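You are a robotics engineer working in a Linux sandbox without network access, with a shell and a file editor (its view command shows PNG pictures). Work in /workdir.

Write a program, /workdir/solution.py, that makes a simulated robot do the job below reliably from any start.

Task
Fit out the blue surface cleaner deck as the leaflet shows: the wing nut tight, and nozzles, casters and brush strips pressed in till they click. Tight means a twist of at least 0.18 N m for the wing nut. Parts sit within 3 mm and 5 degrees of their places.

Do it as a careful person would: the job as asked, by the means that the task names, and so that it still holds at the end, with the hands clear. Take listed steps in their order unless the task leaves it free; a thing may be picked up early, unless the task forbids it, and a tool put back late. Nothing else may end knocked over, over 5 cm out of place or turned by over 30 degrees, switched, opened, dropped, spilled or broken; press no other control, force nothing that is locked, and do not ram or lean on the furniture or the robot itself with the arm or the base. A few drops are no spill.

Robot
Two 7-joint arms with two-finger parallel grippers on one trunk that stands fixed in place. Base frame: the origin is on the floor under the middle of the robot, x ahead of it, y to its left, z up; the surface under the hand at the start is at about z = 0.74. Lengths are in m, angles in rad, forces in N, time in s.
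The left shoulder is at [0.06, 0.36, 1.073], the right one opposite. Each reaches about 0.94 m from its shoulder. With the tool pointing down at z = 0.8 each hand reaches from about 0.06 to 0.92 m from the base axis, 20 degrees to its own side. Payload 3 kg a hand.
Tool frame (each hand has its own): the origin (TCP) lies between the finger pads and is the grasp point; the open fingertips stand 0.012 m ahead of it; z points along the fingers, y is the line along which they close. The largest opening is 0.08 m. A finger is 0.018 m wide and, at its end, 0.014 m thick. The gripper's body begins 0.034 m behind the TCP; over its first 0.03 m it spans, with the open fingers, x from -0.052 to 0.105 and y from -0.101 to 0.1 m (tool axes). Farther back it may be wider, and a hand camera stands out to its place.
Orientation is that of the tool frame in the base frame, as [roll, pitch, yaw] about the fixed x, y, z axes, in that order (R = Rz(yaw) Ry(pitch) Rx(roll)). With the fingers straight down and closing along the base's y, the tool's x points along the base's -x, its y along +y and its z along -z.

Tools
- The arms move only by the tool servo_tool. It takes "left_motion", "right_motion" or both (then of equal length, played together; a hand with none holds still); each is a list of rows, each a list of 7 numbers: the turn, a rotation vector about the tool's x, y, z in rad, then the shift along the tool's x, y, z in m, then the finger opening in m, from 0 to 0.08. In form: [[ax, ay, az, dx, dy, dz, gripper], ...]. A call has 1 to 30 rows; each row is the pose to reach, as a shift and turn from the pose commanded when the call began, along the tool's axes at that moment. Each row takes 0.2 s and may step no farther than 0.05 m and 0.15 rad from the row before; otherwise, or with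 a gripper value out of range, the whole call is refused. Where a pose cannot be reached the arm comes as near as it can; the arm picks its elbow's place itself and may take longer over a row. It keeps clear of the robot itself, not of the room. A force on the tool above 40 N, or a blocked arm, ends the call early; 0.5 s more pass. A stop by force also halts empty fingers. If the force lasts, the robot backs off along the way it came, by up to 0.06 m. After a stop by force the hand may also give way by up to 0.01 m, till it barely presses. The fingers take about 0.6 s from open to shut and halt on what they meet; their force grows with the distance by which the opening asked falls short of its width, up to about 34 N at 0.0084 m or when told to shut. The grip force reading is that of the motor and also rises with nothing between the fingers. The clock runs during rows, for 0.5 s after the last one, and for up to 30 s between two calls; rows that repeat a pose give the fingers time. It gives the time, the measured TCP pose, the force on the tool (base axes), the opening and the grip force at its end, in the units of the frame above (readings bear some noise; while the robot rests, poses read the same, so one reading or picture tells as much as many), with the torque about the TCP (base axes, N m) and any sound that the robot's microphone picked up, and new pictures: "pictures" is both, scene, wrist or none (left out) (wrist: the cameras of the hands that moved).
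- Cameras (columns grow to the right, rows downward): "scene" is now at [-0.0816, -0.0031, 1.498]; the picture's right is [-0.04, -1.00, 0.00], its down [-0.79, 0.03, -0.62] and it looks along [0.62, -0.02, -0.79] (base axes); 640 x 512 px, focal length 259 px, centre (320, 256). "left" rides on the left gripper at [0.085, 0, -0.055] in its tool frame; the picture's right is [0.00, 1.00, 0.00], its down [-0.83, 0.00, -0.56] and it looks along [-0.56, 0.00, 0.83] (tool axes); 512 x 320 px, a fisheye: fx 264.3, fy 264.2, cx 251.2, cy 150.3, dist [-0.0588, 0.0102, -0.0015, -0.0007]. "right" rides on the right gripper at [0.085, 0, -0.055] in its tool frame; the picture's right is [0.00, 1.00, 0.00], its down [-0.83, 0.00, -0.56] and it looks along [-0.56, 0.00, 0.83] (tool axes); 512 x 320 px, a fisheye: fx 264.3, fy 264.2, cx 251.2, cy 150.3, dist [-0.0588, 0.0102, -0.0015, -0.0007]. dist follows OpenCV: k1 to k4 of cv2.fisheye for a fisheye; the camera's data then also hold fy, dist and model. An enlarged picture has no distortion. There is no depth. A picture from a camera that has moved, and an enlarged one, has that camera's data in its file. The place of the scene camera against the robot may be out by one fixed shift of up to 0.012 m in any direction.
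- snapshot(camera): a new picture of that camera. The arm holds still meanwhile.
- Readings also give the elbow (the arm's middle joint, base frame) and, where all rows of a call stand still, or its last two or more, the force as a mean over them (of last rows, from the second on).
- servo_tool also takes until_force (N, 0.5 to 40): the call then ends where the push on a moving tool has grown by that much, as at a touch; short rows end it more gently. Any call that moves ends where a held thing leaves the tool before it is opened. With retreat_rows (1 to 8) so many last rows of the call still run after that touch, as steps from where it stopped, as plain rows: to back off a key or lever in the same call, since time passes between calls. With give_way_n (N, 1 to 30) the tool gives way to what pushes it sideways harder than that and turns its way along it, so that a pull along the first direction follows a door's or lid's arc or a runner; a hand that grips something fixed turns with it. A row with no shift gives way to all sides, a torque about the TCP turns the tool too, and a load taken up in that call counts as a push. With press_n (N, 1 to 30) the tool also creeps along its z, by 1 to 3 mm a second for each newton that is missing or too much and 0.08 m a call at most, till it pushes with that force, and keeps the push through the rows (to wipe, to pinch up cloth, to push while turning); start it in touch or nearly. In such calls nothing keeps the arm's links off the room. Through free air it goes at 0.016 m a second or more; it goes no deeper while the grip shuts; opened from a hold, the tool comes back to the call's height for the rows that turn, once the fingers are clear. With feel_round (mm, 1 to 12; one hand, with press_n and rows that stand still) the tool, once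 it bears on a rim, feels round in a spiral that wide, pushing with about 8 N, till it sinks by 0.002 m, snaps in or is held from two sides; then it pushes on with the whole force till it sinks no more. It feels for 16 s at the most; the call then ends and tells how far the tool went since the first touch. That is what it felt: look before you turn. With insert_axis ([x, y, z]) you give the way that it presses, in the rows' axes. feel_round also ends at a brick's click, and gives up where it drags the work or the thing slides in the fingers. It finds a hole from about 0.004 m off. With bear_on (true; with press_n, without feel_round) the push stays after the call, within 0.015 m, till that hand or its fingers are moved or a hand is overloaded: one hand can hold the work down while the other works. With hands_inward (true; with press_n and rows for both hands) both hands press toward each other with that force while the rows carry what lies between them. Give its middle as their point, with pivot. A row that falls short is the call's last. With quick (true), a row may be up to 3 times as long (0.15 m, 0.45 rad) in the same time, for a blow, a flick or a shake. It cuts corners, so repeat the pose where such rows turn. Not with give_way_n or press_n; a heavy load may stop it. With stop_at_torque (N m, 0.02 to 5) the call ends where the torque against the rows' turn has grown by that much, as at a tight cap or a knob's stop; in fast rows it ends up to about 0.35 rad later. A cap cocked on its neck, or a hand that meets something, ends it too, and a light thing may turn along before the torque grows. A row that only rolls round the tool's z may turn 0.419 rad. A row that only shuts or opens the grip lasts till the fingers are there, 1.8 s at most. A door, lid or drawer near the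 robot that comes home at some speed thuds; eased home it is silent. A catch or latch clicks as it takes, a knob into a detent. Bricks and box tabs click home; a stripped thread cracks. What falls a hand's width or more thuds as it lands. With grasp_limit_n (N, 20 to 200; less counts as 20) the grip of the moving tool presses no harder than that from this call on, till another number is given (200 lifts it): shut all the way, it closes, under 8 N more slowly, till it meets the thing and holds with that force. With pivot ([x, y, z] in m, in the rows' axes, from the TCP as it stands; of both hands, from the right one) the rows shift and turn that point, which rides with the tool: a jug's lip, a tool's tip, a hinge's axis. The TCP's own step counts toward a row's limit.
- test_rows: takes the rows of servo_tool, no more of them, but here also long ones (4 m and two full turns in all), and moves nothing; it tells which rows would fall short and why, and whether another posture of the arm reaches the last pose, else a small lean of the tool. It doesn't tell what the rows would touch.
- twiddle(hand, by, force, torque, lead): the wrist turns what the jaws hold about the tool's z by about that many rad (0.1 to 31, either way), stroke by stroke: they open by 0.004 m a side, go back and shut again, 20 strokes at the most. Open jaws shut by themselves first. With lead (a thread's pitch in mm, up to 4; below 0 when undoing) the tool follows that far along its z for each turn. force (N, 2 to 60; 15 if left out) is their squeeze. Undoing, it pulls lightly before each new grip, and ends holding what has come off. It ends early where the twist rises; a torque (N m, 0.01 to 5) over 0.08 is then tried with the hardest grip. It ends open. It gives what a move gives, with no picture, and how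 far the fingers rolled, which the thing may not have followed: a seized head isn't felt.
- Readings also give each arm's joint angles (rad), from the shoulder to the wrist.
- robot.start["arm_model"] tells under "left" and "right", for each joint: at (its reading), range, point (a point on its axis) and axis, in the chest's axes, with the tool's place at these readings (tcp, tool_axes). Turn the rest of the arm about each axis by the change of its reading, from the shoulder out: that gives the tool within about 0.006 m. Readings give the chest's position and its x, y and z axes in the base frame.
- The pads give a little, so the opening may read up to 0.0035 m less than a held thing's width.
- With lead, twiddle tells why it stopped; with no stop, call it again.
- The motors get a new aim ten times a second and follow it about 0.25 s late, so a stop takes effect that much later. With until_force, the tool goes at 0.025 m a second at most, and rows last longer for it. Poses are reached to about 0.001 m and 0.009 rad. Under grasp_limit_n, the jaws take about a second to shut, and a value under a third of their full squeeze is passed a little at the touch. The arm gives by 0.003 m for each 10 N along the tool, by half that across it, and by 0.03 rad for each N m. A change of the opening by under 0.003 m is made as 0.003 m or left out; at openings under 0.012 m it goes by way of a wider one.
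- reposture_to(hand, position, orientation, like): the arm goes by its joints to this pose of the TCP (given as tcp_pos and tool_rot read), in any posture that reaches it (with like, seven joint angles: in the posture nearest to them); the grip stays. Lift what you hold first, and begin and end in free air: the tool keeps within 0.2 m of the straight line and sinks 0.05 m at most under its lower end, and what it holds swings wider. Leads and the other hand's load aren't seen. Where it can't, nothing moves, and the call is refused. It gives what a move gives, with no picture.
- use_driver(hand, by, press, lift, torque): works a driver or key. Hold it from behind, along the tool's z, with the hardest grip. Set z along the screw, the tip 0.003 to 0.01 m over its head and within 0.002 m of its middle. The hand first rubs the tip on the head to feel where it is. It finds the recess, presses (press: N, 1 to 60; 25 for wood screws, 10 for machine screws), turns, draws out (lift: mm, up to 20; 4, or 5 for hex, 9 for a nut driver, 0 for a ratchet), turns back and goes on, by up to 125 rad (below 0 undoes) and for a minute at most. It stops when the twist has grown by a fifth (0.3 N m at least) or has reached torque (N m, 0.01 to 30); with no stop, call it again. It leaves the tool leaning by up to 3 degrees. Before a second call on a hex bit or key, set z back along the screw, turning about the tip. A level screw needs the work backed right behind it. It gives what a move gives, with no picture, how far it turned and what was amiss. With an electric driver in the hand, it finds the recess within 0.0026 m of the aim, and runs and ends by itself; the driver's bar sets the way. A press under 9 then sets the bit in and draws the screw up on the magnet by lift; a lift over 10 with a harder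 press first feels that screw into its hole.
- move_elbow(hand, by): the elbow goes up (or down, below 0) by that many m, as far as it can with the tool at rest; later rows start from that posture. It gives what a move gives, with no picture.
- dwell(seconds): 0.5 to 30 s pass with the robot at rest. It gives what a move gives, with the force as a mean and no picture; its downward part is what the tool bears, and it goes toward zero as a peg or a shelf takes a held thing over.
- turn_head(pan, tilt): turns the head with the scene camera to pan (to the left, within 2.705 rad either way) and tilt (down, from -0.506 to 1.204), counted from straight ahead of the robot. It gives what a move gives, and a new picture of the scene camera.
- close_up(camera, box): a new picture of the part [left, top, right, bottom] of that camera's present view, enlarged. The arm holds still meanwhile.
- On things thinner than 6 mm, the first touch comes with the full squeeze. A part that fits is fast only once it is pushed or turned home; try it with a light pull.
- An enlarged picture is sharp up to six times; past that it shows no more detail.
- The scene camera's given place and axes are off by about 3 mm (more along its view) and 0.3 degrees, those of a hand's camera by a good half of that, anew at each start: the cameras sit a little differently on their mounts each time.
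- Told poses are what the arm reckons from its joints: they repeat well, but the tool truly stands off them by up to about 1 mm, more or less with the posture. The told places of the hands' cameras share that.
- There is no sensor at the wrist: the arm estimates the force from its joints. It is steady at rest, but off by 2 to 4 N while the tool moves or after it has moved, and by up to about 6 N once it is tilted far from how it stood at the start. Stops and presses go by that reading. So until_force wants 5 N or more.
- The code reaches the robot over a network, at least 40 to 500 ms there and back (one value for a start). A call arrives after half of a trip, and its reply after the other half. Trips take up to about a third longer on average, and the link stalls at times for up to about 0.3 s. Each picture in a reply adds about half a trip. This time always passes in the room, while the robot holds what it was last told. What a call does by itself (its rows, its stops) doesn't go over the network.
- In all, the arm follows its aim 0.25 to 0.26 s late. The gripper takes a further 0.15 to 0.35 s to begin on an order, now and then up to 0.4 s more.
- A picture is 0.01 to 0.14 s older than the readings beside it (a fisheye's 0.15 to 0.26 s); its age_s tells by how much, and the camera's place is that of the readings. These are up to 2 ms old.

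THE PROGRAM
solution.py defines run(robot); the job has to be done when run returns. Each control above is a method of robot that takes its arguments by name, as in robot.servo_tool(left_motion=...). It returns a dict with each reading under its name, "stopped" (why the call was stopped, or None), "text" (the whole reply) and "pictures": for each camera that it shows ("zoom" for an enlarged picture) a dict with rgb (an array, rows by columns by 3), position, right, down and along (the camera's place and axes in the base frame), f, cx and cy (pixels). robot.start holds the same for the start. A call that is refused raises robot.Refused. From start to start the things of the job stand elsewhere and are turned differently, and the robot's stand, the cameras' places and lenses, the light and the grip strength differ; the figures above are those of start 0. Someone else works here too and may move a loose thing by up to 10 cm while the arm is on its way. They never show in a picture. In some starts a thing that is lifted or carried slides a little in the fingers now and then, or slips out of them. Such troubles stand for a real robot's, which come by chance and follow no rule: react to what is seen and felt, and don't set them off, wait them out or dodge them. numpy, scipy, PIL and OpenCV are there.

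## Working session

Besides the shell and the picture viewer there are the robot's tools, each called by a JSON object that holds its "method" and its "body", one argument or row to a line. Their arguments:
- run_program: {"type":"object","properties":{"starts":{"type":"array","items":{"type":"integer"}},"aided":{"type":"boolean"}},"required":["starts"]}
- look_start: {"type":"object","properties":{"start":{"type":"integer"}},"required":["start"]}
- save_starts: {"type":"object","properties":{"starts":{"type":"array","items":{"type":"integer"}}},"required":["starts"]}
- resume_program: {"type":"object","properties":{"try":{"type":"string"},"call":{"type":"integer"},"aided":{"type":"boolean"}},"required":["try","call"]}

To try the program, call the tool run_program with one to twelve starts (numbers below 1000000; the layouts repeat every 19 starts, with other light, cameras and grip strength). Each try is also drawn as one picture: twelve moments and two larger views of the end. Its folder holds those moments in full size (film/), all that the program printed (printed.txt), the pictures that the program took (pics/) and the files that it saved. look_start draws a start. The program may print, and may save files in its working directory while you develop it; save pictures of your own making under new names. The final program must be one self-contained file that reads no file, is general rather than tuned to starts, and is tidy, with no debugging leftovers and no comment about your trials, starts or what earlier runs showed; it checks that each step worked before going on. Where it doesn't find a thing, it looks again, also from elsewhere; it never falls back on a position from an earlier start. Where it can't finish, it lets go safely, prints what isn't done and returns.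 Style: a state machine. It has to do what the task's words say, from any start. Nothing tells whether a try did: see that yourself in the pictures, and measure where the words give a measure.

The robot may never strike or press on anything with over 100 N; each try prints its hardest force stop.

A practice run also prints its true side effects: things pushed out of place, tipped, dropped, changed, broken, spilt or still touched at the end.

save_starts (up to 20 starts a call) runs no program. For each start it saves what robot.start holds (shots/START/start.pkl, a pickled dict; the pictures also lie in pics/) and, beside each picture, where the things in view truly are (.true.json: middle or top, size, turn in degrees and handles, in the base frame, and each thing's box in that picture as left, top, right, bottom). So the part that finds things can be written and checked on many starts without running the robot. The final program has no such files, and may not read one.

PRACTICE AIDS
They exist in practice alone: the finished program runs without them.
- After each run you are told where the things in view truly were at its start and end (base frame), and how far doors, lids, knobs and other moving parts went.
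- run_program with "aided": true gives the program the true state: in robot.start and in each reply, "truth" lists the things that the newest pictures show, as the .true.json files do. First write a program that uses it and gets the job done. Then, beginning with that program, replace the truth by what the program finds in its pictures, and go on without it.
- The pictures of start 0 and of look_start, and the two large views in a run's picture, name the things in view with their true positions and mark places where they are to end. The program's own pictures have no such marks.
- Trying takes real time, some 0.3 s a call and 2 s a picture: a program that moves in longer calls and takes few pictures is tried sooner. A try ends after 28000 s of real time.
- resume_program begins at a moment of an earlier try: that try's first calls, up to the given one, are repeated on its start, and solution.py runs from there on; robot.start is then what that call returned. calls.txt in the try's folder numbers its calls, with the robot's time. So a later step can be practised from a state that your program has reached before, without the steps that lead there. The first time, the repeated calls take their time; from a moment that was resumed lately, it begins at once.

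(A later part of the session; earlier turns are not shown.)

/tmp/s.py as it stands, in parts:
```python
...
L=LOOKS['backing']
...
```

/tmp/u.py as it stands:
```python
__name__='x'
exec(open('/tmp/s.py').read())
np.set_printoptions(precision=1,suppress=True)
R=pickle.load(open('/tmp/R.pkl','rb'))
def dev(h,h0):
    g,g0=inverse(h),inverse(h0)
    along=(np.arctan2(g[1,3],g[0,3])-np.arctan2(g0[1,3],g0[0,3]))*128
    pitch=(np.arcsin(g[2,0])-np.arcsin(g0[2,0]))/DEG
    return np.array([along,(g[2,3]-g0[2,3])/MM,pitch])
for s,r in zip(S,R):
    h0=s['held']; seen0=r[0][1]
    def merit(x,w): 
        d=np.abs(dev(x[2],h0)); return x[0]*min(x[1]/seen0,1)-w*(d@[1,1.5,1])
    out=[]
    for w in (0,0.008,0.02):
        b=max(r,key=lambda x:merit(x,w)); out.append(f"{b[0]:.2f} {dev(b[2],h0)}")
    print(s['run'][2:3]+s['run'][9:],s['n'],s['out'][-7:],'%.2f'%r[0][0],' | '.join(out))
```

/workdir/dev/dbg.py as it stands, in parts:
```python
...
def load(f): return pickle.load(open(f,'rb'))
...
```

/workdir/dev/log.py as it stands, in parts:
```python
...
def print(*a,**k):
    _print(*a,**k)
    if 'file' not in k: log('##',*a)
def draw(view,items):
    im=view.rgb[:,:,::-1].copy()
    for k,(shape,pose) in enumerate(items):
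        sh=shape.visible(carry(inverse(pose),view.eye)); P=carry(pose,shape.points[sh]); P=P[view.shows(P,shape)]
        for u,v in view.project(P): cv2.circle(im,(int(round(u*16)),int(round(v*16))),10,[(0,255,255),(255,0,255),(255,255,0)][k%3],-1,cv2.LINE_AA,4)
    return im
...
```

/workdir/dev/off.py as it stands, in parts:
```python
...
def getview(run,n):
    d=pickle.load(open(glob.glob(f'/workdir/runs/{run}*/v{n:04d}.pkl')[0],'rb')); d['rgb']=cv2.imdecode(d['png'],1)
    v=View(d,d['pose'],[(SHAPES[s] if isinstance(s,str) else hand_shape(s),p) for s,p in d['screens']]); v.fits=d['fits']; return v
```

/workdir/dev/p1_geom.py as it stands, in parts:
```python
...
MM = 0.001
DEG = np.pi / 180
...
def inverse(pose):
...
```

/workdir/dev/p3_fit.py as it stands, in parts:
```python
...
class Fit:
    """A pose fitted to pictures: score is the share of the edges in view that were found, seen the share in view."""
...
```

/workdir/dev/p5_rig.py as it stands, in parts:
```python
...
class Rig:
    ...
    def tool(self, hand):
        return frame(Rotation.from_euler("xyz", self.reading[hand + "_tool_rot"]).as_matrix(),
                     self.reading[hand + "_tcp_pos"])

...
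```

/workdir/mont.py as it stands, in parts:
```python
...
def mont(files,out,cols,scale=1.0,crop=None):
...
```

```bash
cd /workdir/dev; cat p2_shapes.py; cat p5_rig.py; cat off.py; cat stripset.py
```

```text
# ---------------------------------------------------------------- the parts, as they sit when fitted (z up)

ALONG_X, ALONG_Y = turn(Y, np.pi / 2), turn(X, np.pi / 2)
STRIP_RADIUS, STRIP_HALF = 128, 43.9 * DEG


def bearing_shape():
    lines = [edge for r in (8.8, 10.3, 13.7) for edge in arc(r, 9) + arc(r, 0, (0, -1))]
    return Shape([Solid(lathe([(15.4, 0), (16, 0.6), (16, 8.4), (15.4, 9)]))], lines, paint=lathe([(12, 0), (12, 9)]))


def bar_shape():
    solids = [Solid(cuboid((-15, 15), (-13, 13), (0, 16))),
              Solid(carry(shift(z=8) @ ALONG_X, lathe([(6, -85), (6, 85)], 24)))]
    lines = []
    for side in (-1, 1):
        solids.append(Solid(lathe([(9.5, 0.5), (9.5, 18)]) + [92 * side, 0, 0], painted=True))
        lines += moved(shift(92 * side), arc(6.1, 18, pieces=24))
        for z, normal in ((16, Z), (0, -Z)):
            lines += line((-6.5, 4.7 * side, z), (6.5, 4.7 * side, z), normal)
            lines += line((6.5 * side, -4.7, z), (6.5 * side, 4.7, z), normal)
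    return Shape(solids, lines, step=1.5)


def nut_shape():
    wing = np.array([(6, 1.5), (12.2, 2.5), (20, 13), (19.1, 20), (13.3, 20), (6, 9.6)])
    solids = [Solid(plate(wing * [side, 1], (-2.2, 2.2)), painted=True) for side in (-1, 1)]
    hub = Solid(lathe([(7, 0), (7.5, 0.5), (7.5, 10.5), (7, 11)]), painted=True)
    return Shape([hub] + solids, arc(4.2, 11, pieces=18) + arc(4.2, 0, (0, -1), pieces=18), step=0.7, spacing=2)


def nozzle_shape():
    return Shape([Solid(lathe([(10.6, 0), (10.6, 12), (8.4, 14)]), painted=True),
                  Solid(lathe([(3.5, -13), (4.5, -12), (4.5, 0.5)], 24)),
                  Solid(lathe([(4.2, 13), (4.2, 14.5)], 24))], step=0.7, spacing=2)


def caster_shape():
    hub = shift(5, 0, 29) @ ALONG_Y
    cheek = [(-10.4, 5), (10.4, 5), (11, 32), (5, 36), (-1, 32)]
    return Shape([Solid(carry(hub, lathe([(15.4, -8), (18, -6), (18, 6), (15.4, 8)], 48)), painted=True),
                  Solid(lathe([(12.4, 0), (13, 0.6), (13, 6.1), (12.4, 6.7)])),
                  Solid(lathe([(4, -18), (5, -17), (5, 0.5)], 24)),
                  Solid(plate(cheek, (9.5, 11.7))), Solid(plate(cheek, (-11.7, -9.5)))])


def strip_solids(hides):
    """A strip's origin is the centre of its curve, at the level of its foot; its middle lies on +x."""
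    angles = np.linspace(-STRIP_HALF, STRIP_HALF, 13)
    return [Solid([(STRIP_RADIUS + r) * heading(a) + z * Z for r in radii for a in ends for z in zs], True, False, hides)
            for radii, zs in (((-3.7, 4), (0, 15.6)), ((-2.5, 2.5), (15.6, 36))) for ends in zip(angles, angles[1:])]


def strip_shape():
    """The edges that show from afar, against the bench."""
    inner, outer, lines = STRIP_RADIUS - 4, STRIP_RADIUS + 4, []
    for radius, side in ((inner, -1), (outer, 1)):
        lines += arc(radius, 0.3, (side, 0), (0, 1), (-STRIP_HALF, STRIP_HALF), 60)
    for side in (-1, 1):
        way, normal = heading(side * STRIP_HALF), heading(side * (STRIP_HALF + np.pi / 2))
        lines += line(inner * way + 0.3 * Z, outer * way + 0.3 * Z, normal, Z)
        for radius in (inner, outer):
            lines += line(radius * way + Z, radius * way + 17 * Z, Z)
    return Shape(strip_solids(False), lines, step=2, spacing=3)


def backing_shape():
    """The edges of a strip's backing, as they show from close by."""
    lines = []
    for side, end in itertools.product((-1, 1), (-1, 1)):
        way, normal = heading(end * STRIP_HALF), heading(end * (STRIP_HALF + np.pi / 2))
        radius, z = STRIP_RADIUS + 4 * side, 7.8 + 7.8 * end
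        lines += arc(radius, z, (side, 0), span=(-STRIP_HALF, STRIP_HALF), pieces=60)
        lines += line(radius * way, radius * way + 15.6 * Z, unit(normal + side * way)) * 3
        lines += line(radius * way + 15.6 * Z, STRIP_RADIUS * way + 15.6 * Z, Z) * 3
        lines += line(radius * way, STRIP_RADIUS * way, normal) * 3
    return Shape(strip_solids(True), lines, step=1.5, spacing=3)


# ---------------------------------------------------------------- the deck and what stands round it

RIM, SOCKET_TOP, SOCKET_RADIUS, DECK_FLOOR = 80, 66, 165, 46
LUGS = [turn(Z, a * DEG) for a in (45, 135, 225, 315)]


def rim_lines():
    return [edge for r in (119.6, 122.3, 133.6, 136.2) for edge in arc(r, RIM, pieces=180)]


def groove_shape():
    """The rim with its groove, which ribs divide into one quarter for each strip."""
    ribs = [edge for lug in LUGS for side in (-1, 1)
            for edge in moved(lug, line((123.6, 1.5 * side, RIM - 2), (132.2, 1.5 * side, RIM - 2), Z, side * Y))]
    return Shape([Solid(lathe([(136, 42), (136, DECK_FLOOR)]), drawn=False)], rim_lines() + ribs * 6, step=2)


def socket_solid(pose):
    return Solid(carry(pose, lathe([(12, 43), (12, SOCKET_TOP)])))


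def spindle_solids():
    return [Solid(lathe([(19, DECK_FLOOR), (19, 51), (18, 52)])),
            Solid(lathe([(7.5, 51), (7.5, 59.7), (6.2, 61)])),
            Solid(np.vstack([cuboid((-6, 6), (-4.2, 4.2), (60, 75.8)), cuboid((-4.8, 4.8), (-3, 3), (77,))])),
            Solid(lathe([(3, 76), (3, 87.6), (2, 89)], 24))]


def deck_shape():
    """The origin is on the bench under the spindle; x is the long side of the spindle's key."""
    lugs = [lug @ shift(SOCKET_RADIUS) for lug in LUGS]
    lines = rim_lines() + [edge for lug in lugs for edge in moved(lug, arc(6.1, SOCKET_TOP, pieces=18))]
    solids = [socket_solid(lug) for lug in lugs]
    solids.append(Solid(lathe([(136, 42), (136, DECK_FLOOR)], 72), painted=True, drawn=False))
    for a in np.arange(36) * 10 * DEG:
        wall = [r * heading(a + d) + z * Z for r in (119, 136.8) for d in (0, 10 * DEG) for z in (42, RIM)]
        solids.append(Solid(wall, drawn=False))
    solids += [Solid(carry(lug, cuboid((135, 155), (-3, 3), (42, 63))), drawn=False) for lug in LUGS]
    return Shape(solids, lines, step=4, spacing=4, bulk=solids + spindle_solids())


def cradle_shape():
    """The cross and the four posts on which the deck rests, with the deck's shade."""
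    solids = [Solid(carry(lug, cuboid(*box)), drawn=False) for lug in LUGS
              for box in (((123, 177), (-18, 18), (0, 42)), ((0, 180), (-21, 21), (0, 4)))]
    return Shape(solids + [Solid(lathe([(142, 0), (142, 0.5)]), drawn=False, hides=False)], spacing=4, bulk=solids)


BLOCK_HOLES = [(x, y) for x in (-30, 30) for y in (-68, 0, 68)]


def block_shape():
    holes = [edge for x, y in BLOCK_HOLES for edge in moved(shift(x, y), arc(5.3, 22, dark=(-1, 0), pieces=12))]
    return Shape([Solid(cuboid((-60, 60), (-100, 100), (0, 22)), painted=True)], holes, step=4, spacing=4)


def leaflet_shape():
    """The origin is the middle of the panel's foot; it leans back along x."""
    panel = Solid(plate([(0, 2), (3, 0), (152, 263), (149, 265)], (-210, 210)), painted=True)
    prop = Solid(plate([(0, 0), (190, 0), (95, 160)], (-210, 210)), drawn=False, hides=False)
    return Shape([panel], step=8, spacing=8, bulk=[panel, prop])


def stand_shape():
    """A white foot with a steel pin in it, which belongs to another kit on the bench."""
    foot = Solid(lathe([(24, 0), (24, 14.5)]), painted=True, drawn=False)
    return Shape([foot], arc(24, 14.5), step=2, spacing=4, bulk=[foot, Solid(lathe([(9, 0), (9, 80)]))])


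SHAPES = {"bearing": bearing_shape(), "bar": bar_shape(), "nut": nut_shape(), "nozzle": nozzle_shape(),
          "caster": caster_shape(), "strip": strip_shape(), "block": block_shape(), "deck": deck_shape(),
          "leaflet": leaflet_shape(), "backing": backing_shape(), "groove": groove_shape(),
          "cradle": cradle_shape(), "spindle": Shape(spindle_solids(), step=0.8),
          "socket": Shape([socket_solid(np.eye(4))], arc(6.1, SOCKET_TOP, pieces=18), step=0.7),
          "bar end": Shape([Solid(lathe([(9.5, 0.5), (9.5, 18)]))], arc(6.1, 18, pieces=18), step=0.7),
          "stand": stand_shape()}


# ---------------------------------------------------------------- the robot's controls, in terms of poses

OPEN = 0.08


class Setback(Exception):
    """Something went otherwise than planned."""


def fisheye_pixel(picture, local):
    """Where a hand camera shows a point that is given in its own axes."""
    off = np.arctan2(norm(local[:2]), local[2])
    bent = off * (1 + sum(k * off ** (2 * n + 2) for n, k in enumerate(picture["dist"])))
    return np.array([picture["cx"], picture["cy"]]) + picture["f"] * bent * unit(local[:2])


def pad_shape():
    """The edges of the open finger pads that face the hand camera."""
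    pad = (line((8.9, 9.5, -5.7), (8.9, 9.5, 9), X, -Y) + line((8.9, 2, -6.2), (8.9, 8.5, -6.2), X, -Z)
           + line((-8.9, 2, -6.2), (-8.9, 6.5, -6.2), -Z, X))
    lines = [edge * [1, side, 1] for edge in moved(shift(y=OPEN / MM / 2), pad) for side in (1, -1)]
    return Shape([Solid(cuboid((-9, 9), (-1, 1), (-6, 12)), drawn=False, hides=False)], lines, step=0.5)


class Load:
    """A thing in a hand: the grip, and the width that the fingers read when they took it."""

    def __init__(self, thing, grip, width):
        self.thing, self.grip, self.width = thing, grip, width


class Rig:
    def __init__(self, robot):
        self.robot, self.reading = robot, dict(robot.start)
        self.lenses = robot.start["pictures"]
        self.arms = {hand: Arm(robot.start, hand) for hand in HANDS}
        self.opening = {hand: OPEN for hand in HANDS}
        self.mount = {hand: inverse(self.tool(hand)) @ camera_pose(self.lenses[hand]) for hand in HANDS}
        self.loads, self.clicks = {}, 0

    def call(self, control, **arguments):
        reply = getattr(self.robot, control)(**arguments)
        self.reading.update(reply)
        self.clicks += any(word in line for line in reply["text"].splitlines() if "heard" in line
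                           for word in ("snap", "click"))
        for hand in self.emptied():
            raise Setback(f"the {self.loads[hand].thing.kind} has slipped out of the {hand} hand")
        return reply

    def emptied(self):
        """The hands that have lost their loads."""
        return [hand for hand, load in self.loads.items() if self.width(hand) < min(load.width / 2, 4 * MM)]

    def tool(self, hand):
        return frame(Rotation.from_euler("xyz", self.reading[hand + "_tool_rot"]).as_matrix(),
                     self.reading[hand + "_tcp_pos"])

    def joints(self, hand):
        return np.array(self.reading[hand + "_joint angles"])

    def width(self, hand):
        return self.reading[hand + "_grip_width"]

    def load_pose(self, hand):
        return self.tool(hand) @ inverse(self.loads[hand].grip.pose)

    def clouds(self, hand):
        """Points on a hand and its load."""
        clouds = [carry(self.tool(hand), hand_cloud(round(self.width(hand) / MM)))]
        return clouds + [carry(self.load_pose(hand), load.thing.shape.cloud) for who, load in self.loads.items() if who == hand]

    def screens(self):
        """The hands and their loads, as they hide things from a camera."""
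        return ([(hand_shape(self.width(hand)), self.tool(hand)) for hand in HANDS]
                + [(close_looks(load.thing.kind).shape, self.load_pose(hand)) for hand, load in self.loads.items()])

    def play(self, hand, poses, openings=None, **options):
        """One row for each of these poses."""
        steps = inverse(self.tool(hand)) @ np.array(poses)
        openings = np.clip(np.broadcast_to(self.opening[hand] if openings is None else openings, len(steps)), 0, OPEN)
        self.opening[hand] = openings[-1]
        rows = np.column_stack([rotvec_of(steps), steps[:, :3, 3], openings])
        return self.call("servo_tool", **{hand + "_motion": rows.tolist()}, **options)

    def glide(self, hand, *goals, step=0.04, rest=1, opening=None, **options):
        """Moves the tool along straight lines through these poses.  Only a touch that is asked for may stop it."""
        path = [self.tool(hand)]
        for goal in goals:
            start = path[-1]
            distance, angle = gap_between(start, goal)
            count = int(max(distance / step, angle / min(0.13, 8 * step))) + 1
            path += [blend(start, goal, (k + 1) / count) for k in range(count)]
        path = path[1:] + path[-1:] * rest
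        for first in range(0, len(path), 30):
            if self.play(hand, path[first:first + 30], opening, **options)["stopped"]:
                break
        if not options and 2.5 * MM < gap_between(self.tool(hand), goals[-1])[0] < 0.02:
            self.play(hand, [blend(self.tool(hand), goals[-1], share) for share in (0.5, 1, 1)])
        distance, angle = gap_between(self.tool(hand), goals[-1])
        if not options and (distance > 8 * MM or angle > 5 * DEG):
            raise Setback(f"the {hand} hand did not get where it was sent")
        return distance

    def stay(self, hand, rows=1, opening=None, **options):
        """Rows that stand still: to work the fingers, or to press."""
        return self.play(hand, [self.tool(hand)] * rows, opening, **options)

    def swing_to(self, hand, pose, joints, most=1.5):
        """Goes to the pose by the joints, in pieces in which none of them turns by more than most."""
        start = self.joints(hand)
        count = int(np.abs(joints - start).max() / most) + 1
        for k in range(1, count + 1):
            like = start + (joints - start) * k / count
            goal = pose if k == count else self.arms[hand].chain(like)[2]
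            try:
                reply = self.call("reposture_to", hand=hand, position=goal[:3, 3].tolist(), like=like.tolist(),
                                  orientation=Rotation.from_matrix(goal[:3, :3]).as_euler("xyz").tolist())
            except self.robot.Refused:
                if most > 0.5:
                    return self.swing_to(hand, pose, joints, most / 2)
                self.glide(hand, goal)
            else:
                if reply["stopped"]:
                    raise Setback(f"the {hand} arm was stopped on its way")

    def enlarge(self, camera, middle, half):
        """An enlarged part of a camera's picture."""
        size = np.array(self.lenses[camera]["rgb"].shape[1::-1])
        half = np.minimum(half, size / 2)
        middle = np.clip(middle, half, size - half)
        box = np.round([*(middle - half), *(middle + half)]).astype(int).tolist()
        return self.call("close_up", camera=camera, box=box)["pictures"]["zoom"]

    def camera(self, hand):
        return self.tool(hand) @ self.mount[hand]

    def look(self, hand, point, radius):
        """A view of all within that radius of the point."""
        camera, lens = self.camera(hand), self.lenses[hand]
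        local = carry(inverse(camera), point)
        half = np.clip(lens["f"] * np.arctan(radius / norm(local)), 30, 165)
        return View(self.enlarge(hand, fisheye_pixel(lens, local), np.array([half, 0.625 * half])), camera)

    def calibrate(self, hand):
        """Finds how the hand camera truly sits, from where it shows the open finger pads."""
        views = []
        for side in (-1, 1):
            local = carry(inverse(self.mount[hand]), [0, side * (OPEN / 2 + 4 * MM), 0])
            picture = dict(self.enlarge(hand, fisheye_pixel(self.lenses[hand], local), np.array([45, 45])))
            rgb = np.asarray(picture["rgb"], float)
            picture["rgb"] = 3 * np.minimum(rgb, 2.2 * np.percentile(rgb.mean(axis=2), 6) + 15)
            views.append(View(picture, self.mount[hand]))
        fit = Fit(pad_shape(), np.eye(4), views, [3 * MM] * 6, (7, 4, 2, 1, 0.5))
        self.mount[hand] = inverse(fit.pose) @ self.mount[hand]
import glob,os,sys,pickle,time
_cwd=os.getcwd(); os.makedirs('/tmp/off',exist_ok=True); os.chdir('/tmp/off')
for _f in sorted(glob.glob('/workdir/dev/p[0-9]*.py')): exec(compile(open(_f).read(),_f,'exec'))
_src=open('/workdir/dev/log.py').read()
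exec(_src[:_src.index('@wrap(Fit')]); exec(_src[_src.index('class P('):_src.index('STATES=')])
print=_print; os.chdir(_cwd); sys.path.insert(0,'/workdir')
from mont import mont
class Robot:
    class Refused(Exception): pass
def state(run,n):
    f=sorted(glob.glob(f'/workdir/runs/{run}*/s{n:04d}_*.pkl' if isinstance(n,int) else f'/workdir/runs/{run}*/s{n}*.pkl'),key=len)[0]; return thaw(open(f,'rb').read(),Robot())
def getview(run,n):
    d=pickle.load(open(glob.glob(f'/workdir/runs/{run}*/v{n:04d}.pkl')[0],'rb')); d['rgb']=cv2.imdecode(d['png'],1)
    v=View(d,d['pose'],[(SHAPES[s] if isinstance(s,str) else hand_shape(s),p) for s,p in d['screens']]); v.fits=d['fits']; return v
exec(open('/workdir/dev/off.py').read())
SHAPES['clutter']=SHAPES['stand']
import re
S=[]
for r in sorted(glob.glob('/workdir/runs/0[345]*')):
    run=os.path.basename(r)
    if not os.path.exists(r+'/log.txt') or run<'036': continue
    L=open(r+'/log.txt').read().split('\n')
    for i,l in enumerate(L):
        if '== seat strip' in l:
            n=int(l.split()[0]); rest=L[i+1:i+60]
            end=next((k for k,x in enumerate(rest) if '##' in x),None)
            if end is None: continue
            vs=[int(x.split()[3]) for x in rest[:end+1] if ' view ' in x and 'backing' in x]
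            fs=sorted(glob.glob(f'{r}/s{n:04d}_seat*.pkl'),key=len)
            if not vs or not fs: continue
            try: j=thaw(open(fs[-1],'rb').read(),Robot()); hand=j.hand; v=getview(run,vs[0])
            except Exception as e: print(run,n,e); continue
            over=[x[11:].strip() for x in rest[:end] if ' over ' in x]
            S.append(dict(run=run,n=vs[0],tool=v.pose@inverse(j.rig.mount[hand]),held=inverse(j.rig.loads[hand].grip.pose),out=rest[end].split('##')[1].strip(),over=over[-1:] ,inhand=[x[11:].strip() for x in rest[:end] if 'in hand' in x]))
pickle.dump(S,open('/workdir/dev/stripset.pkl','wb'))
import collections; print(len(S),collections.Counter(s['out'] for s in S))
for s in S:
    if s['out']!='strip fitted' or max(abs(float(x)) for x in re.findall(r'-?\d+\.\d*',s['inhand'][0]))>2: print(s['run'],s['n'],s['inhand'],s['out'][-22:],s['over'])
```

```bash
cd /workdir/dev; grep -n "strip" p6_room.py p1_geom.py; sed -n '/^class Grip/,$p' p6_room.py; cd /workdir; python /tmp/u.py
```

```text
p6_room.py:131:        """The grip with the hand's back leant outward by that angle from a strip's curve."""
p6_room.py:162:def strip_end(grip):
p6_room.py:163:    """The end of a strip that lies on the hand camera's side, in the strip's frame."""
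p6_room.py:167:def strip_grips(angle):
p6_room.py:168:    """A strip is fitted from near its middle, with one of its ends in the hand camera's view."""
p6_room.py:173:        x, _, z = carry(inverse(grip.pose), strip_end(grip)) / MM - [85, 0, -55]
p6_room.py:190:    "strip": [grip for angle in (0, -11, 11, -22, 22, -33, 33) for grip in strip_grips(angle)],
p1_geom.py:3:Order: bearing, spray bar, wing nut, two nozzles, four casters, four brush strips.
class Grip:
    """The tool's pose in a part's frame.  Only a fitting grip may put the part in its place.

    A grip that leans has its pads aslant by that angle, until the part tips as they shut on it.
    """

    def __init__(self, pose, spot, width, cost, fitting, lean=0.0):
        self.pose, self.spot, self.width, self.cost, self.fitting, self.lean = pose, spot, width, cost, fitting, lean

    def moved_to(self, pose):
        return Grip(pose, self.spot, self.width, self.cost, self.fitting, self.lean)

    def leaning(self, angle):
        """The grip with the hand's back leant outward by that angle from a strip's curve."""
        pose = turn_about(self.spot, (angle - self.lean) * unit(np.cross(Z, self.spot))) @ self.pose
        return Grip(pose, self.spot, self.width, self.cost + 4 * (angle - self.lean), False, angle)

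    @property
    def awkwardness(self):
        """What speaks against fitting the part with this grip."""
        return self.cost + 2 * (tilt_of(self.pose) / (30 * DEG)) ** 2


def grips_at(spot, closings, width, cost, fitting=False, low=-99, high=99, step=15):
    """Grips that close on the spot along these lines, from all sides, with the pads between low and high in z."""
    grips = []
    for closing in closings:
        first = -Z if abs(closing[2]) < 0.9 else X
        first = unit(first - closing * (first @ closing))
        for pitch in np.arange(0, 360, step) * DEG:
            along = spins(closing, pitch) @ first
            for across in (closing, -closing):
                rot = np.column_stack([np.cross(across, along), across, along])
                heights = PAD @ rot[2] / MM
                tcp = np.array([*spot[:2], np.clip(spot[2], low - heights.min(), high - heights.max())])
                grips.append(Grip(frame(rot, tcp * MM), np.array(spot) * MM, width * MM, cost,
                                  fitting and along[2] < -0.65))
    return grips


def all_round(count):
    return [heading(k * np.pi / count) for k in range(count)]


def strip_end(grip):
    """The end of a strip that lies on the hand camera's side, in the strip's frame."""
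    return STRIP_RADIUS * MM * heading(np.sign(grip.pose[1, 0]) * STRIP_HALF) + 8 * MM * Z


def strip_grips(angle):
    """A strip is fitted from near its middle, with one of its ends in the hand camera's view."""
    way = heading(angle * DEG)
    grips = [grip for low, cost in ((16, 0), (25, 0.6))
             for grip in grips_at(way * STRIP_RADIUS + (low + 4) * Z, [way], 8, cost + abs(angle) / 22, abs(angle) == 11, low)]
    for grip in grips:
        x, _, z = carry(inverse(grip.pose), strip_end(grip)) / MM - [85, 0, -55]
        grip.fitting &= bool(x < -0.15 * z)
    grips += [grip.leaning(lean * DEG) for grip in grips for lean in (15, 28) if tilt_of(grip.pose) < 20 * DEG]
    return grips + grips_at(way * STRIP_RADIUS + 18 * Z, [Z], 37, 2 + abs(angle) / 20)


GRIPS = {
    "bearing": grips_at((0, 0, 5), all_round(12), 32, 0, True, low=1.2),
    "bar": (grips_at((0, 0, 8), [Y], 26, 0, True, low=1.5)
            + [grip for x in (-50, 50) for grip in grips_at((x, 0, 8), [Y, Z], 12, 2)]),
    "nut": (grips_at((0, 0, 8), [Y], 15, 0, True, low=4) + grips_at((0, 0, 16), [X], 40, 0.3, True, step=7.5)
            + grips_at((0, 0, 7), [Z], 15, 1.5)),
    "nozzle": (grips_at((0, 0, 7), all_round(6), 21.2, 0, True, low=2)
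               + grips_at((0, 0, -7), all_round(6), 9, 0, high=-1.5) + grips_at((0, 0, 0.7), [Z], 27.5, 1.5)),
    "caster": (grips_at((0, 0, 27), [Y], 23.4, 0, True) + grips_at((5, 0, 29), [X], 36, 0.7, True)
               + grips_at((0, 0, -10), all_round(6), 10, 0, high=-1.5) + grips_at((2, 0, 14.5), [Z], 65, 2)
               + [grip for angle in (-45, -22, 22) for grip in grips_at((5, 0, 29), [spins(Y, angle * DEG) @ X], 36, 1.5)]),
    "strip": [grip for angle in (0, -11, 11, -22, 22, -33, 33) for grip in strip_grips(angle)],
    "deck": (grips_at((0, 0, 70), [Y], 8.4, 0, low=62, step=360)
             + grips_at((0, 0, 83), all_round(2), 6, 20, low=78.2, step=360)),
}
71 583  fitted 0.85 0.87 [-0.5 -1.8  1.9] | 0.85 [-0.2 -0.1  1.7] | 0.85 [-0.2 -0.1  1.7]
71 607  fitted 0.60 0.89 [ 1.5 -0.7 -0.6] | 0.89 [ 1.5 -0.7 -0.6] | 0.89 [ 1.5 -0.7 -0.6]
71 651 go home 0.77 0.77 [0.  0.5 0.3] | 0.77 [0.  0.5 0.3] | 0.77 [0.  0.5 0.3]
71 667  fitted 0.81 0.81 [-0.2  0.3  0.2] | 0.81 [-0.2  0.3  0.2] | 0.81 [-0.2  0.3  0.2]
71 770  fitted 0.62 0.81 [-1.4 -2.4  0.2] | 0.81 [-1.3 -2.2  0.1] | 0.81 [-1.3 -2.2  0.1]
312 656  fitted 0.64 0.87 [-1.9 -3.8  1.2] | 0.87 [-1.8 -2.8  1. ] | 0.87 [-1.8 -2.8  1. ]
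312 680  fitted 0.52 0.75 [ 1.8 -3.9 -2.6] | 0.75 [ 1.8 -3.9 -2.6] | 0.69 [ 2.2 -1.6 -1.6]
312 746  fitted 0.65 0.80 [ 1.5  0.  -1.8] | 0.80 [ 1.5  0.  -1.8] | 0.80 [ 1.5  0.  -1.8]
312 793  fitted 0.82 0.83 [-0.5 -0.8 -1.4] | 0.83 [-0.5 -0.8 -1.4] | 0.83 [-0.5 -0.8 -1.4]
317 724  fitted 0.63 0.92 [-1.5 -5.   1. ] | 0.92 [-1.5 -5.   1. ] | 0.89 [-1.3 -3.7  0.7]
317 748  fitted 0.59 0.89 [-1.4 -3.5 -0.1] | 0.89 [-1.4 -3.5 -0.1] | 0.89 [-1.4 -3.5 -0.1]
317 775  fitted 0.76 0.81 [-0.2 -2.7 -0.3] | 0.81 [-0.2 -2.7 -0.3] | 0.81 [-0.2 -2.7 -0.3]
317 819  fitted 0.85 0.85 [ 0.2 -1.4  0.1] | 0.85 [ 0.2 -1.4  0.1] | 0.85 [ 0.2 -1.4  0.1]
33 506  fitted 0.63 0.90 [ 1.4 -2.6 -0. ] | 0.90 [ 1.4 -2.6 -0. ] | 0.90 [ 1.4 -2.6 -0. ]
33 534  fitted 0.66 0.95 [ 1.8 -0.7 -0.2] | 0.95 [ 1.8 -0.7 -0.2] | 0.95 [ 1.8 -0.7 -0.2]
33 560  fitted 0.51 0.83 [-1.  -1.9  0.2] | 0.83 [-1.  -1.9  0.2] | 0.83 [-1.  -1.9  0.2]
33 599  fitted 0.76 0.77 [ 0.3 -0.8 -1.5] | 0.77 [ 0.2 -0.6 -1.5] | 0.77 [ 0.2 -0.6 -1.5]
926 548  fitted 0.76 0.76 [-0.2 -2.4 -0.5] | 0.76 [-0.2 -2.4 -0.5] | 0.76 [-0.2 -2.4 -0.5]
926 573  fitted 0.63 0.82 [ 1.  -3.5 -0.2] | 0.82 [ 1.  -3.5 -0.2] | 0.82 [ 1.  -3.5 -0.2]
926 602  fitted 0.92 0.93 [ 0.9 -3.   0.5] | 0.92 [ 0.6 -1.4  0.2] | 0.90 [ 0.3  0.3 -0.2]
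926 655  fitted 0.57 0.76 [-1.4 -1.4 -0.9] | 0.76 [-1.4 -1.4 -0.9] | 0.76 [-1.4 -1.4 -0.9]
038 499  fitted 0.56 0.84 [-1.1 -2.9  0.7] | 0.84 [-1.1 -2.9  0.7] | 0.84 [-1.1 -2.9  0.7]
038 525 go home 0.20 0.73 [-11.7   5.7   0.6] | 0.73 [-10.1   1.8   2.4] | 0.72 [-9.9  0.4  2.5]
038 533 fingers 0.39 0.76 [-12.2   2.2  12.4] | 0.75 [-12.1   1.5  12.5] | 0.39 [ 0.1 -1.2 -0.7]
038 535 fingers 0.50 0.88 [-15.1  -0.7   6.7] | 0.88 [-15.1  -0.3   6.6] | 0.50 [-0.1 -0.2 -0.5]
038 537 go home 0.68 0.92 [-10.2  -3.5   0.1] | 0.92 [-10.2  -3.5   0.1] | 0.89 [-10.4  -1.7  -0.1]
038 569  fitted 0.60 0.90 [ 2.  -0.6 -0.1] | 0.90 [ 2.  -0.6 -0.1] | 0.90 [ 2.  -0.6 -0.1]
038 596  fitted 0.59 0.68 [ 1.2 -1.7 -1.6] | 0.68 [ 1.2 -1.7 -1.6] | 0.68 [ 1.2 -1.7 -1.6]
038 643  fitted 0.75 0.75 [ 0.7 -0.2 -0.1] | 0.75 [ 0.7 -0.2 -0.1] | 0.75 [ 0.7 -0.2 -0.1]
040 510  fitted 0.68 0.92 [ 1.5 -2.4 -0.9] | 0.92 [ 1.5 -2.4 -0.9] | 0.92 [ 1.5 -2.4 -0.9]
040 536  fitted 0.62 0.85 [ 1.7 -0.  -1.4] | 0.85 [ 1.7 -0.  -1.4] | 0.85 [ 1.7 -0.  -1.4]
040 560 go home 0.16 0.77 [-5.3 -5.4 -6.2] | 0.77 [-5.3 -5.4 -6.2] | 0.77 [-5.3 -5.4 -6.2]
040 570 fingers 0.20 0.83 [ -8.7   1.1 -12.2] | 0.83 [ -8.7   1.1 -12.2] | 0.83 [ -8.7   1.1 -12.2]
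040 572 fingers 0.32 0.34 [-16.    1.   -0.7] | 0.32 [-0.8 -0.2 -1.2] | 0.32 [-0.8 -0.2 -1.2]
040 601  fitted 0.45 0.80 [-6.2 -5.4  1.8] | 0.78 [-1.6 -3.7 -0.3] | 0.78 [-1.6 -3.7 -0.3]
040 648  fitted 0.75 0.80 [ 0.6 -4.4 -0.3] | 0.75 [ 0.1 -1.2 -0.6] | 0.75 [ 0.1 -1.2 -0.6]
042 643 fingers 0.12 0.89 [ 3.2 -2.5  0. ] | 0.89 [ 3.2 -2.5  0. ] | 0.89 [ 3.2 -2.5  0. ]
042 645 go home 0.51 0.61 [ 5.   3.6 -1.7] | 0.61 [ 5.   3.6 -1.7] | 0.51 [-0.4  0.5  0.1]
042 679  fitted 0.24 0.82 [ 0.8 -2.1 -0.3] | 0.82 [ 0.8 -2.1 -0.3] | 0.82 [ 0.8 -2.1 -0.3]
042 705  fitted 0.89 0.92 [-0.3 -0.4 -0.8] | 0.92 [-0.3 -0.4 -0.8] | 0.92 [-0.3 -0.4 -0.8]
042 729  fitted 0.89 0.91 [ 0.9  2.1 -0. ] | 0.89 [0.6 0.5 0.3] | 0.89 [0.6 0.5 0.3]
042 769  fitted 0.86 0.86 [-0.3 -1.3 -0.8] | 0.86 [-0.3 -1.3 -0.8] | 0.84 [-0.5 -0.1 -0.9]
043 511  fitted 0.62 0.83 [ 1.6 -1.2 -1.4] | 0.83 [ 1.6 -1.2 -1.4] | 0.83 [ 1.6 -1.2 -1.4]
043 532  fitted 0.70 0.96 [ 1.7 -1.6 -1.4] | 0.96 [ 1.7 -1.6 -1.4] | 0.96 [ 1.7 -1.6 -1.4]
043 561  fitted 0.66 0.92 [-0.4 -0.6 -1.6] | 0.92 [-0.4 -0.6 -1.6] | 0.92 [-0.4 -0.6 -1.6]
043 608  fitted 0.59 0.87 [-2.3 -2.2 -0.9] | 0.87 [-2.3 -2.2 -0.9] | 0.87 [-2.3 -2.2 -0.9]
044 563 fingers 0.14 0.50 [-21.9  -1.4  -3.7] | 0.50 [-21.9  -1.4  -3.7] | 0.14 [-0.3  0.7  1.9]
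044 565 go home 0.82 0.82 [0.7 1.3 0.1] | 0.82 [0.7 1.3 0.1] | 0.82 [0.7 1.3 0.1]
044 573  fitted 0.76 0.81 [ 0.8  1.5 -0.1] | 0.81 [ 0.8  1.5 -0.1] | 0.81 [ 0.8  1.5 -0.1]
044 599  fitted 0.90 0.90 [-0.3 -1.4  0.3] | 0.90 [-0.3 -1.4  0.3] | 0.90 [-0.3 -1.4  0.3]
044 621  fitted 0.62 0.89 [-2.5 -3.5 -1.2] | 0.88 [-2.3 -2.5 -1.4] | 0.85 [-1.9 -0.5 -1.7]
044 705 fingers 0.23 0.64 [-8.  -6.7 -2.1] | 0.64 [-8.  -6.7 -2.1] | 0.64 [-8.  -6.7 -2.1]
044 707 fingers 0.21 0.69 [-16.6  -2.7  -3.3] | 0.69 [-16.6  -2.7  -3.3] | 0.69 [-16.6  -2.7  -3.3]
044 733  fitted 0.74 0.93 [-1.7 -3.4  0.1] | 0.93 [-1.6 -2.8 -0.1] | 0.93 [-1.6 -2.8 -0.1]
```

```bash
cd /workdir; cat > /tmp/w.py <<'EOF'
__name__='x'
exec(open('/tmp/s.py').read())
np.set_printoptions(precision=1,suppress=True)
R=pickle.load(open('/tmp/R.pkl','rb'))
def dev(h,h0):
    g,g0=inverse(h),inverse(h0)
    along=(np.arctan2(g[1,3],g[0,3])-np.arctan2(g0[1,3],g0[0,3]))*128
    pitch=(np.arcsin(g[2,0])-np.arcsin(g0[2,0]))/DEG
    return np.array([along,(g[2,3]-g0[2,3])/MM,pitch])
ims=[]
for s,r in zip(S,R):
    if s['out']!='strip fitted': continue
    h0=s['held']; seen0=r[0][1]; tool=s['tool']
    def merit(x,w): 
        d=np.abs(dev(x[2],h0)); return x[0]*min(x[1]/seen0,1)-w*(d@[1,1.5,1])
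    b=max(r,key=lambda x:merit(x,0.008))
    view=getview(s['run'],s['n'])
    f=Fit(L.shape,tool@b[2],[view],[0.03,0.1,0.05,3*MM,.5*MM,3*MM],(1,.8,.6),tool)
    print(s['run'][2:3]+s['run'][9:],s['n'],f"flat {b[0]:.2f} {dev(b[2],h0)} orig {f.score:.2f} {dev(inverse(tool)@f.pose,h0)}",s['over'])
    if (s['run'],s['n']) in (('043_start17',724),('043_start17',748),('049_start26',573),('050_start44',733)):
        print(s['run'])
        ims+= [draw(view,[(L.shape,tool@h0)]),draw(view,[(L.shape,f.pose)])]
print(set(s['run'] for s in S))
if ims: mont(ims,'/workdir/v/a.png',2,1)
EOF
python /tmp/w.py
```

```text
71 583 flat 0.85 [-0.2 -0.1  1.7] orig 0.89 [-0.5 -0.5  1.7] ['over -0.4 [ 0.1 -0.1] [-0.6 -0.4  0.1]']
71 607 flat 0.89 [ 1.5 -0.7 -0.6] orig 0.88 [ 1.5 -1.3 -0.7] ['over 0.5 [-0.1 -0.8] [-0.2 -0.3  0. ]']
71 667 flat 0.81 [-0.2  0.3  0.2] orig 0.84 [0. 0. 0.] ['over 1.3 [-0.6 -0.1] [-0.1 -0.4  0.2]']
71 770 flat 0.81 [-1.3 -2.2  0.1] orig 0.88 [-1.2 -1.8  0.1] ['over 0.0 [-0.7 -0.6] [0.4 0.4 0.4]']
312 656 flat 0.87 [-1.8 -2.8  1. ] orig 0.86 [-1.8 -2.2  0.7] ['over -0.3 [0.2 0.3] [ 0.8 -0.1 -0.2]']
312 680 flat 0.75 [ 1.8 -3.9 -2.6] orig 0.74 [ 1.9 -4.4 -2.6] ['over 1.0 [-0.7  1.1] [-0.5  0.1  0.1]']
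312 746 flat 0.80 [ 1.5  0.  -1.8] orig 0.93 [ 1.5  0.6 -0.9] ['over 1.4 [-0.4  0.1] [-0.4 -0.4  0.2]']
312 793 flat 0.83 [-0.5 -0.8 -1.4] orig 0.86 [-0.5 -0.7 -0.8] ['over 0.3 [-0.7  0.6] [-0.1 -0.  -0.2]']
317 724 flat 0.92 [-1.5 -5.   1. ] orig 0.93 [-1.1 -2.9  0. ] ['over 0.6 [-0.7 -0.2] [ 0.5 -0.2 -0.3]']
043_start17
317 748 flat 0.89 [-1.4 -3.5 -0.1] orig 0.83 [-1.3 -2.7  0.1] ['over 1.4 [-0.5 -0.5] [ 0.5 -0.   0.2]']
043_start17
317 775 flat 0.81 [-0.2 -2.7 -0.3] orig 0.80 [-0.2 -2.5 -0.4] ['over 0.0 [-0.3 -0. ] [-0.2 -0.3 -0.1]']
317 819 flat 0.85 [ 0.2 -1.4  0.1] orig 0.87 [-0.1 -1.4  1.3] ['over 0.6 [-0.6 -0.2] [ 0.2 -0.1  0.2]']
33 506 flat 0.90 [ 1.4 -2.6 -0. ] orig 0.90 [ 1.3 -2.3 -0.3] ['over 0.1 [0.7 2. ] [-0.  -0.5 -0.3]']
33 534 flat 0.95 [ 1.8 -0.7 -0.2] orig 0.94 [ 2.  -0.7 -0.3] ['over -0.1 [-0.6  1.8] [-0.2 -0.2  0. ]']
33 560 flat 0.83 [-1.  -1.9  0.2] orig 0.85 [-1.1 -1.6 -0.1] ['over 2.4 [-0.4  0.3] [-0.2 -0.3 -0. ]']
33 599 flat 0.77 [ 0.2 -0.6 -1.5] orig 0.88 [ 0.4 -0.7 -0.8] ['over 0.1 [-0.8  0.4] [-0.3 -0.1 -0.1]']
926 548 flat 0.76 [-0.2 -2.4 -0.5] orig 0.92 [-0.1 -2.1 -0.6] ['over 0.3 [-0.3  0.3] [ 0.4 -0.4 -0.1]']
926 573 flat 0.82 [ 1.  -3.5 -0.2] orig 0.89 [ 1.1 -3.4  0. ] ['over 1.2 [-1.   0.3] [-0.4  0.2 -0.2]']
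049_start26
926 602 flat 0.92 [ 0.6 -1.4  0.2] orig 0.90 [ 0.9 -2.1  0.7] ['over 1.3 [-0.3  0.9] [ 0.4 -0.3 -0.1]']
926 655 flat 0.76 [-1.4 -1.4 -0.9] orig 0.83 [-1.5 -1.6 -0.4] ['over 1.1 [-1.3 -0.3] [ 0.3  0.5 -0.2]']
038 499 flat 0.84 [-1.1 -2.9  0.7] orig 0.87 [-0.8 -1.7 -0.3] ['over -0.5 [-0.5 -0.5] [ 0.1 -0.4 -0.1]']
038 569 flat 0.90 [ 2.  -0.6 -0.1] orig 0.92 [ 2.  -0.7 -0. ] ['over -0.2 [-0.6  0.9] [-0.3 -0.5  0.3]']
038 596 flat 0.68 [ 1.2 -1.7 -1.6] orig 0.59 [ 1.1 -1.6 -0.5] ['over -3.6 [ 0.  -1.7] [-0.2  0.1  0.4]']
038 643 flat 0.75 [ 0.7 -0.2 -0.1] orig 0.78 [ 0.6 -0.2  0.4] ['over -0.3 [0.9 0.5] [-0.4 -0.7  0.3]']
040 510 flat 0.92 [ 1.5 -2.4 -0.9] orig 0.88 [ 1.5 -1.4  0. ] ['over -0.0 [0.6 2.3] [ 0.  -0.3 -0.2]']
040 536 flat 0.85 [ 1.7 -0.  -1.4] orig 0.87 [ 2.2 -1.  -0.1] ['over 0.9 [-0.5  1.8] [-0.8 -0.2  0.1]']
040 601 flat 0.78 [-1.6 -3.7 -0.3] orig 0.91 [-1.4 -2.1  0.1] ['over 0.5 [-0.5 -1.7] [-0.1 -0.1  0.1]']
040 648 flat 0.75 [ 0.1 -1.2 -0.6] orig 0.90 [ 0.2 -1.3  0. ] ['over 0.2 [-0.4  0.4] [ 0.3 -0.1 -0.2]']
042 679 flat 0.82 [ 0.8 -2.1 -0.3] orig 0.92 [ 1.  -2.6 -0.2] ['over 2.5 [ 0.3 -0.5] [ 0.3 -0.1 -0.1]']
042 705 flat 0.92 [-0.3 -0.4 -0.8] orig 0.90 [-0.1 -1.3 -0.3] ['over 0.4 [-1.1  0.6] [ 0.1  0.1 -0.4]']
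042 729 flat 0.89 [0.6 0.5 0.3] orig 0.92 [0.5 0.6 0.2] ['over 1.5 [0.6 0.1] [-0.2 -0.3  0.1]']
042 769 flat 0.86 [-0.3 -1.3 -0.8] orig 0.96 [-0.1 -1.2  0.1] ['over 0.0 [-0.9  1.3] [ 0.2 -0.1 -0.5]']
043 511 flat 0.83 [ 1.6 -1.2 -1.4] orig 0.95 [ 1.4 -1.8 -0.3] ['over 0.6 [-0.2 -0.2] [ 0.5 -0.2  0.4]']
043 532 flat 0.96 [ 1.7 -1.6 -1.4] orig 0.92 [ 2.  -1.9 -0.2] ['over 0.5 [-0.4  2.4] [-0.3  0.1  0.1]']
043 561 flat 0.92 [-0.4 -0.6 -1.6] orig 0.89 [-0.4 -0.1  0. ] ['over 0.5 [-0.5 -0.3] [1.  0.4 0.1]']
043 608 flat 0.87 [-2.3 -2.2 -0.9] orig 0.98 [-2.4 -2.  -0.1] ['over 0.3 [ 0.5 -1.7] [ 0.6  0.1 -0.1]']
044 573 flat 0.81 [ 0.8  1.5 -0.1] orig 0.86 [ 0.7  1.6 -0.5] ['over 2.8 [-0.2 -0. ] [-0.1 -0.5  0.1]']
044 599 flat 0.90 [-0.3 -1.4  0.3] orig 0.90 [-0.2 -1.4  0.1] ['over 0.5 [0.1 0.8] [ 0.1 -0.7 -0.1]']
044 621 flat 0.88 [-2.3 -2.5 -1.4] orig 0.95 [-2.7 -2.7 -0.6] ['over 0.7 [-1.1 -2.4] [-0.1  0.2 -0.1]']
044 733 flat 0.93 [-1.6 -2.8 -0.1] orig 0.97 [-1.5 -2.3 -0.1] ['over -0.2 [-0.6 -0.6] [0.5 0.2 0.2]']
050_start44
{'043_start12', '043_start3', '050_start40', '050_start38', '043_start17', '049_start26', '037_start1', '050_start42', '050_start44', '050_start43'}
```

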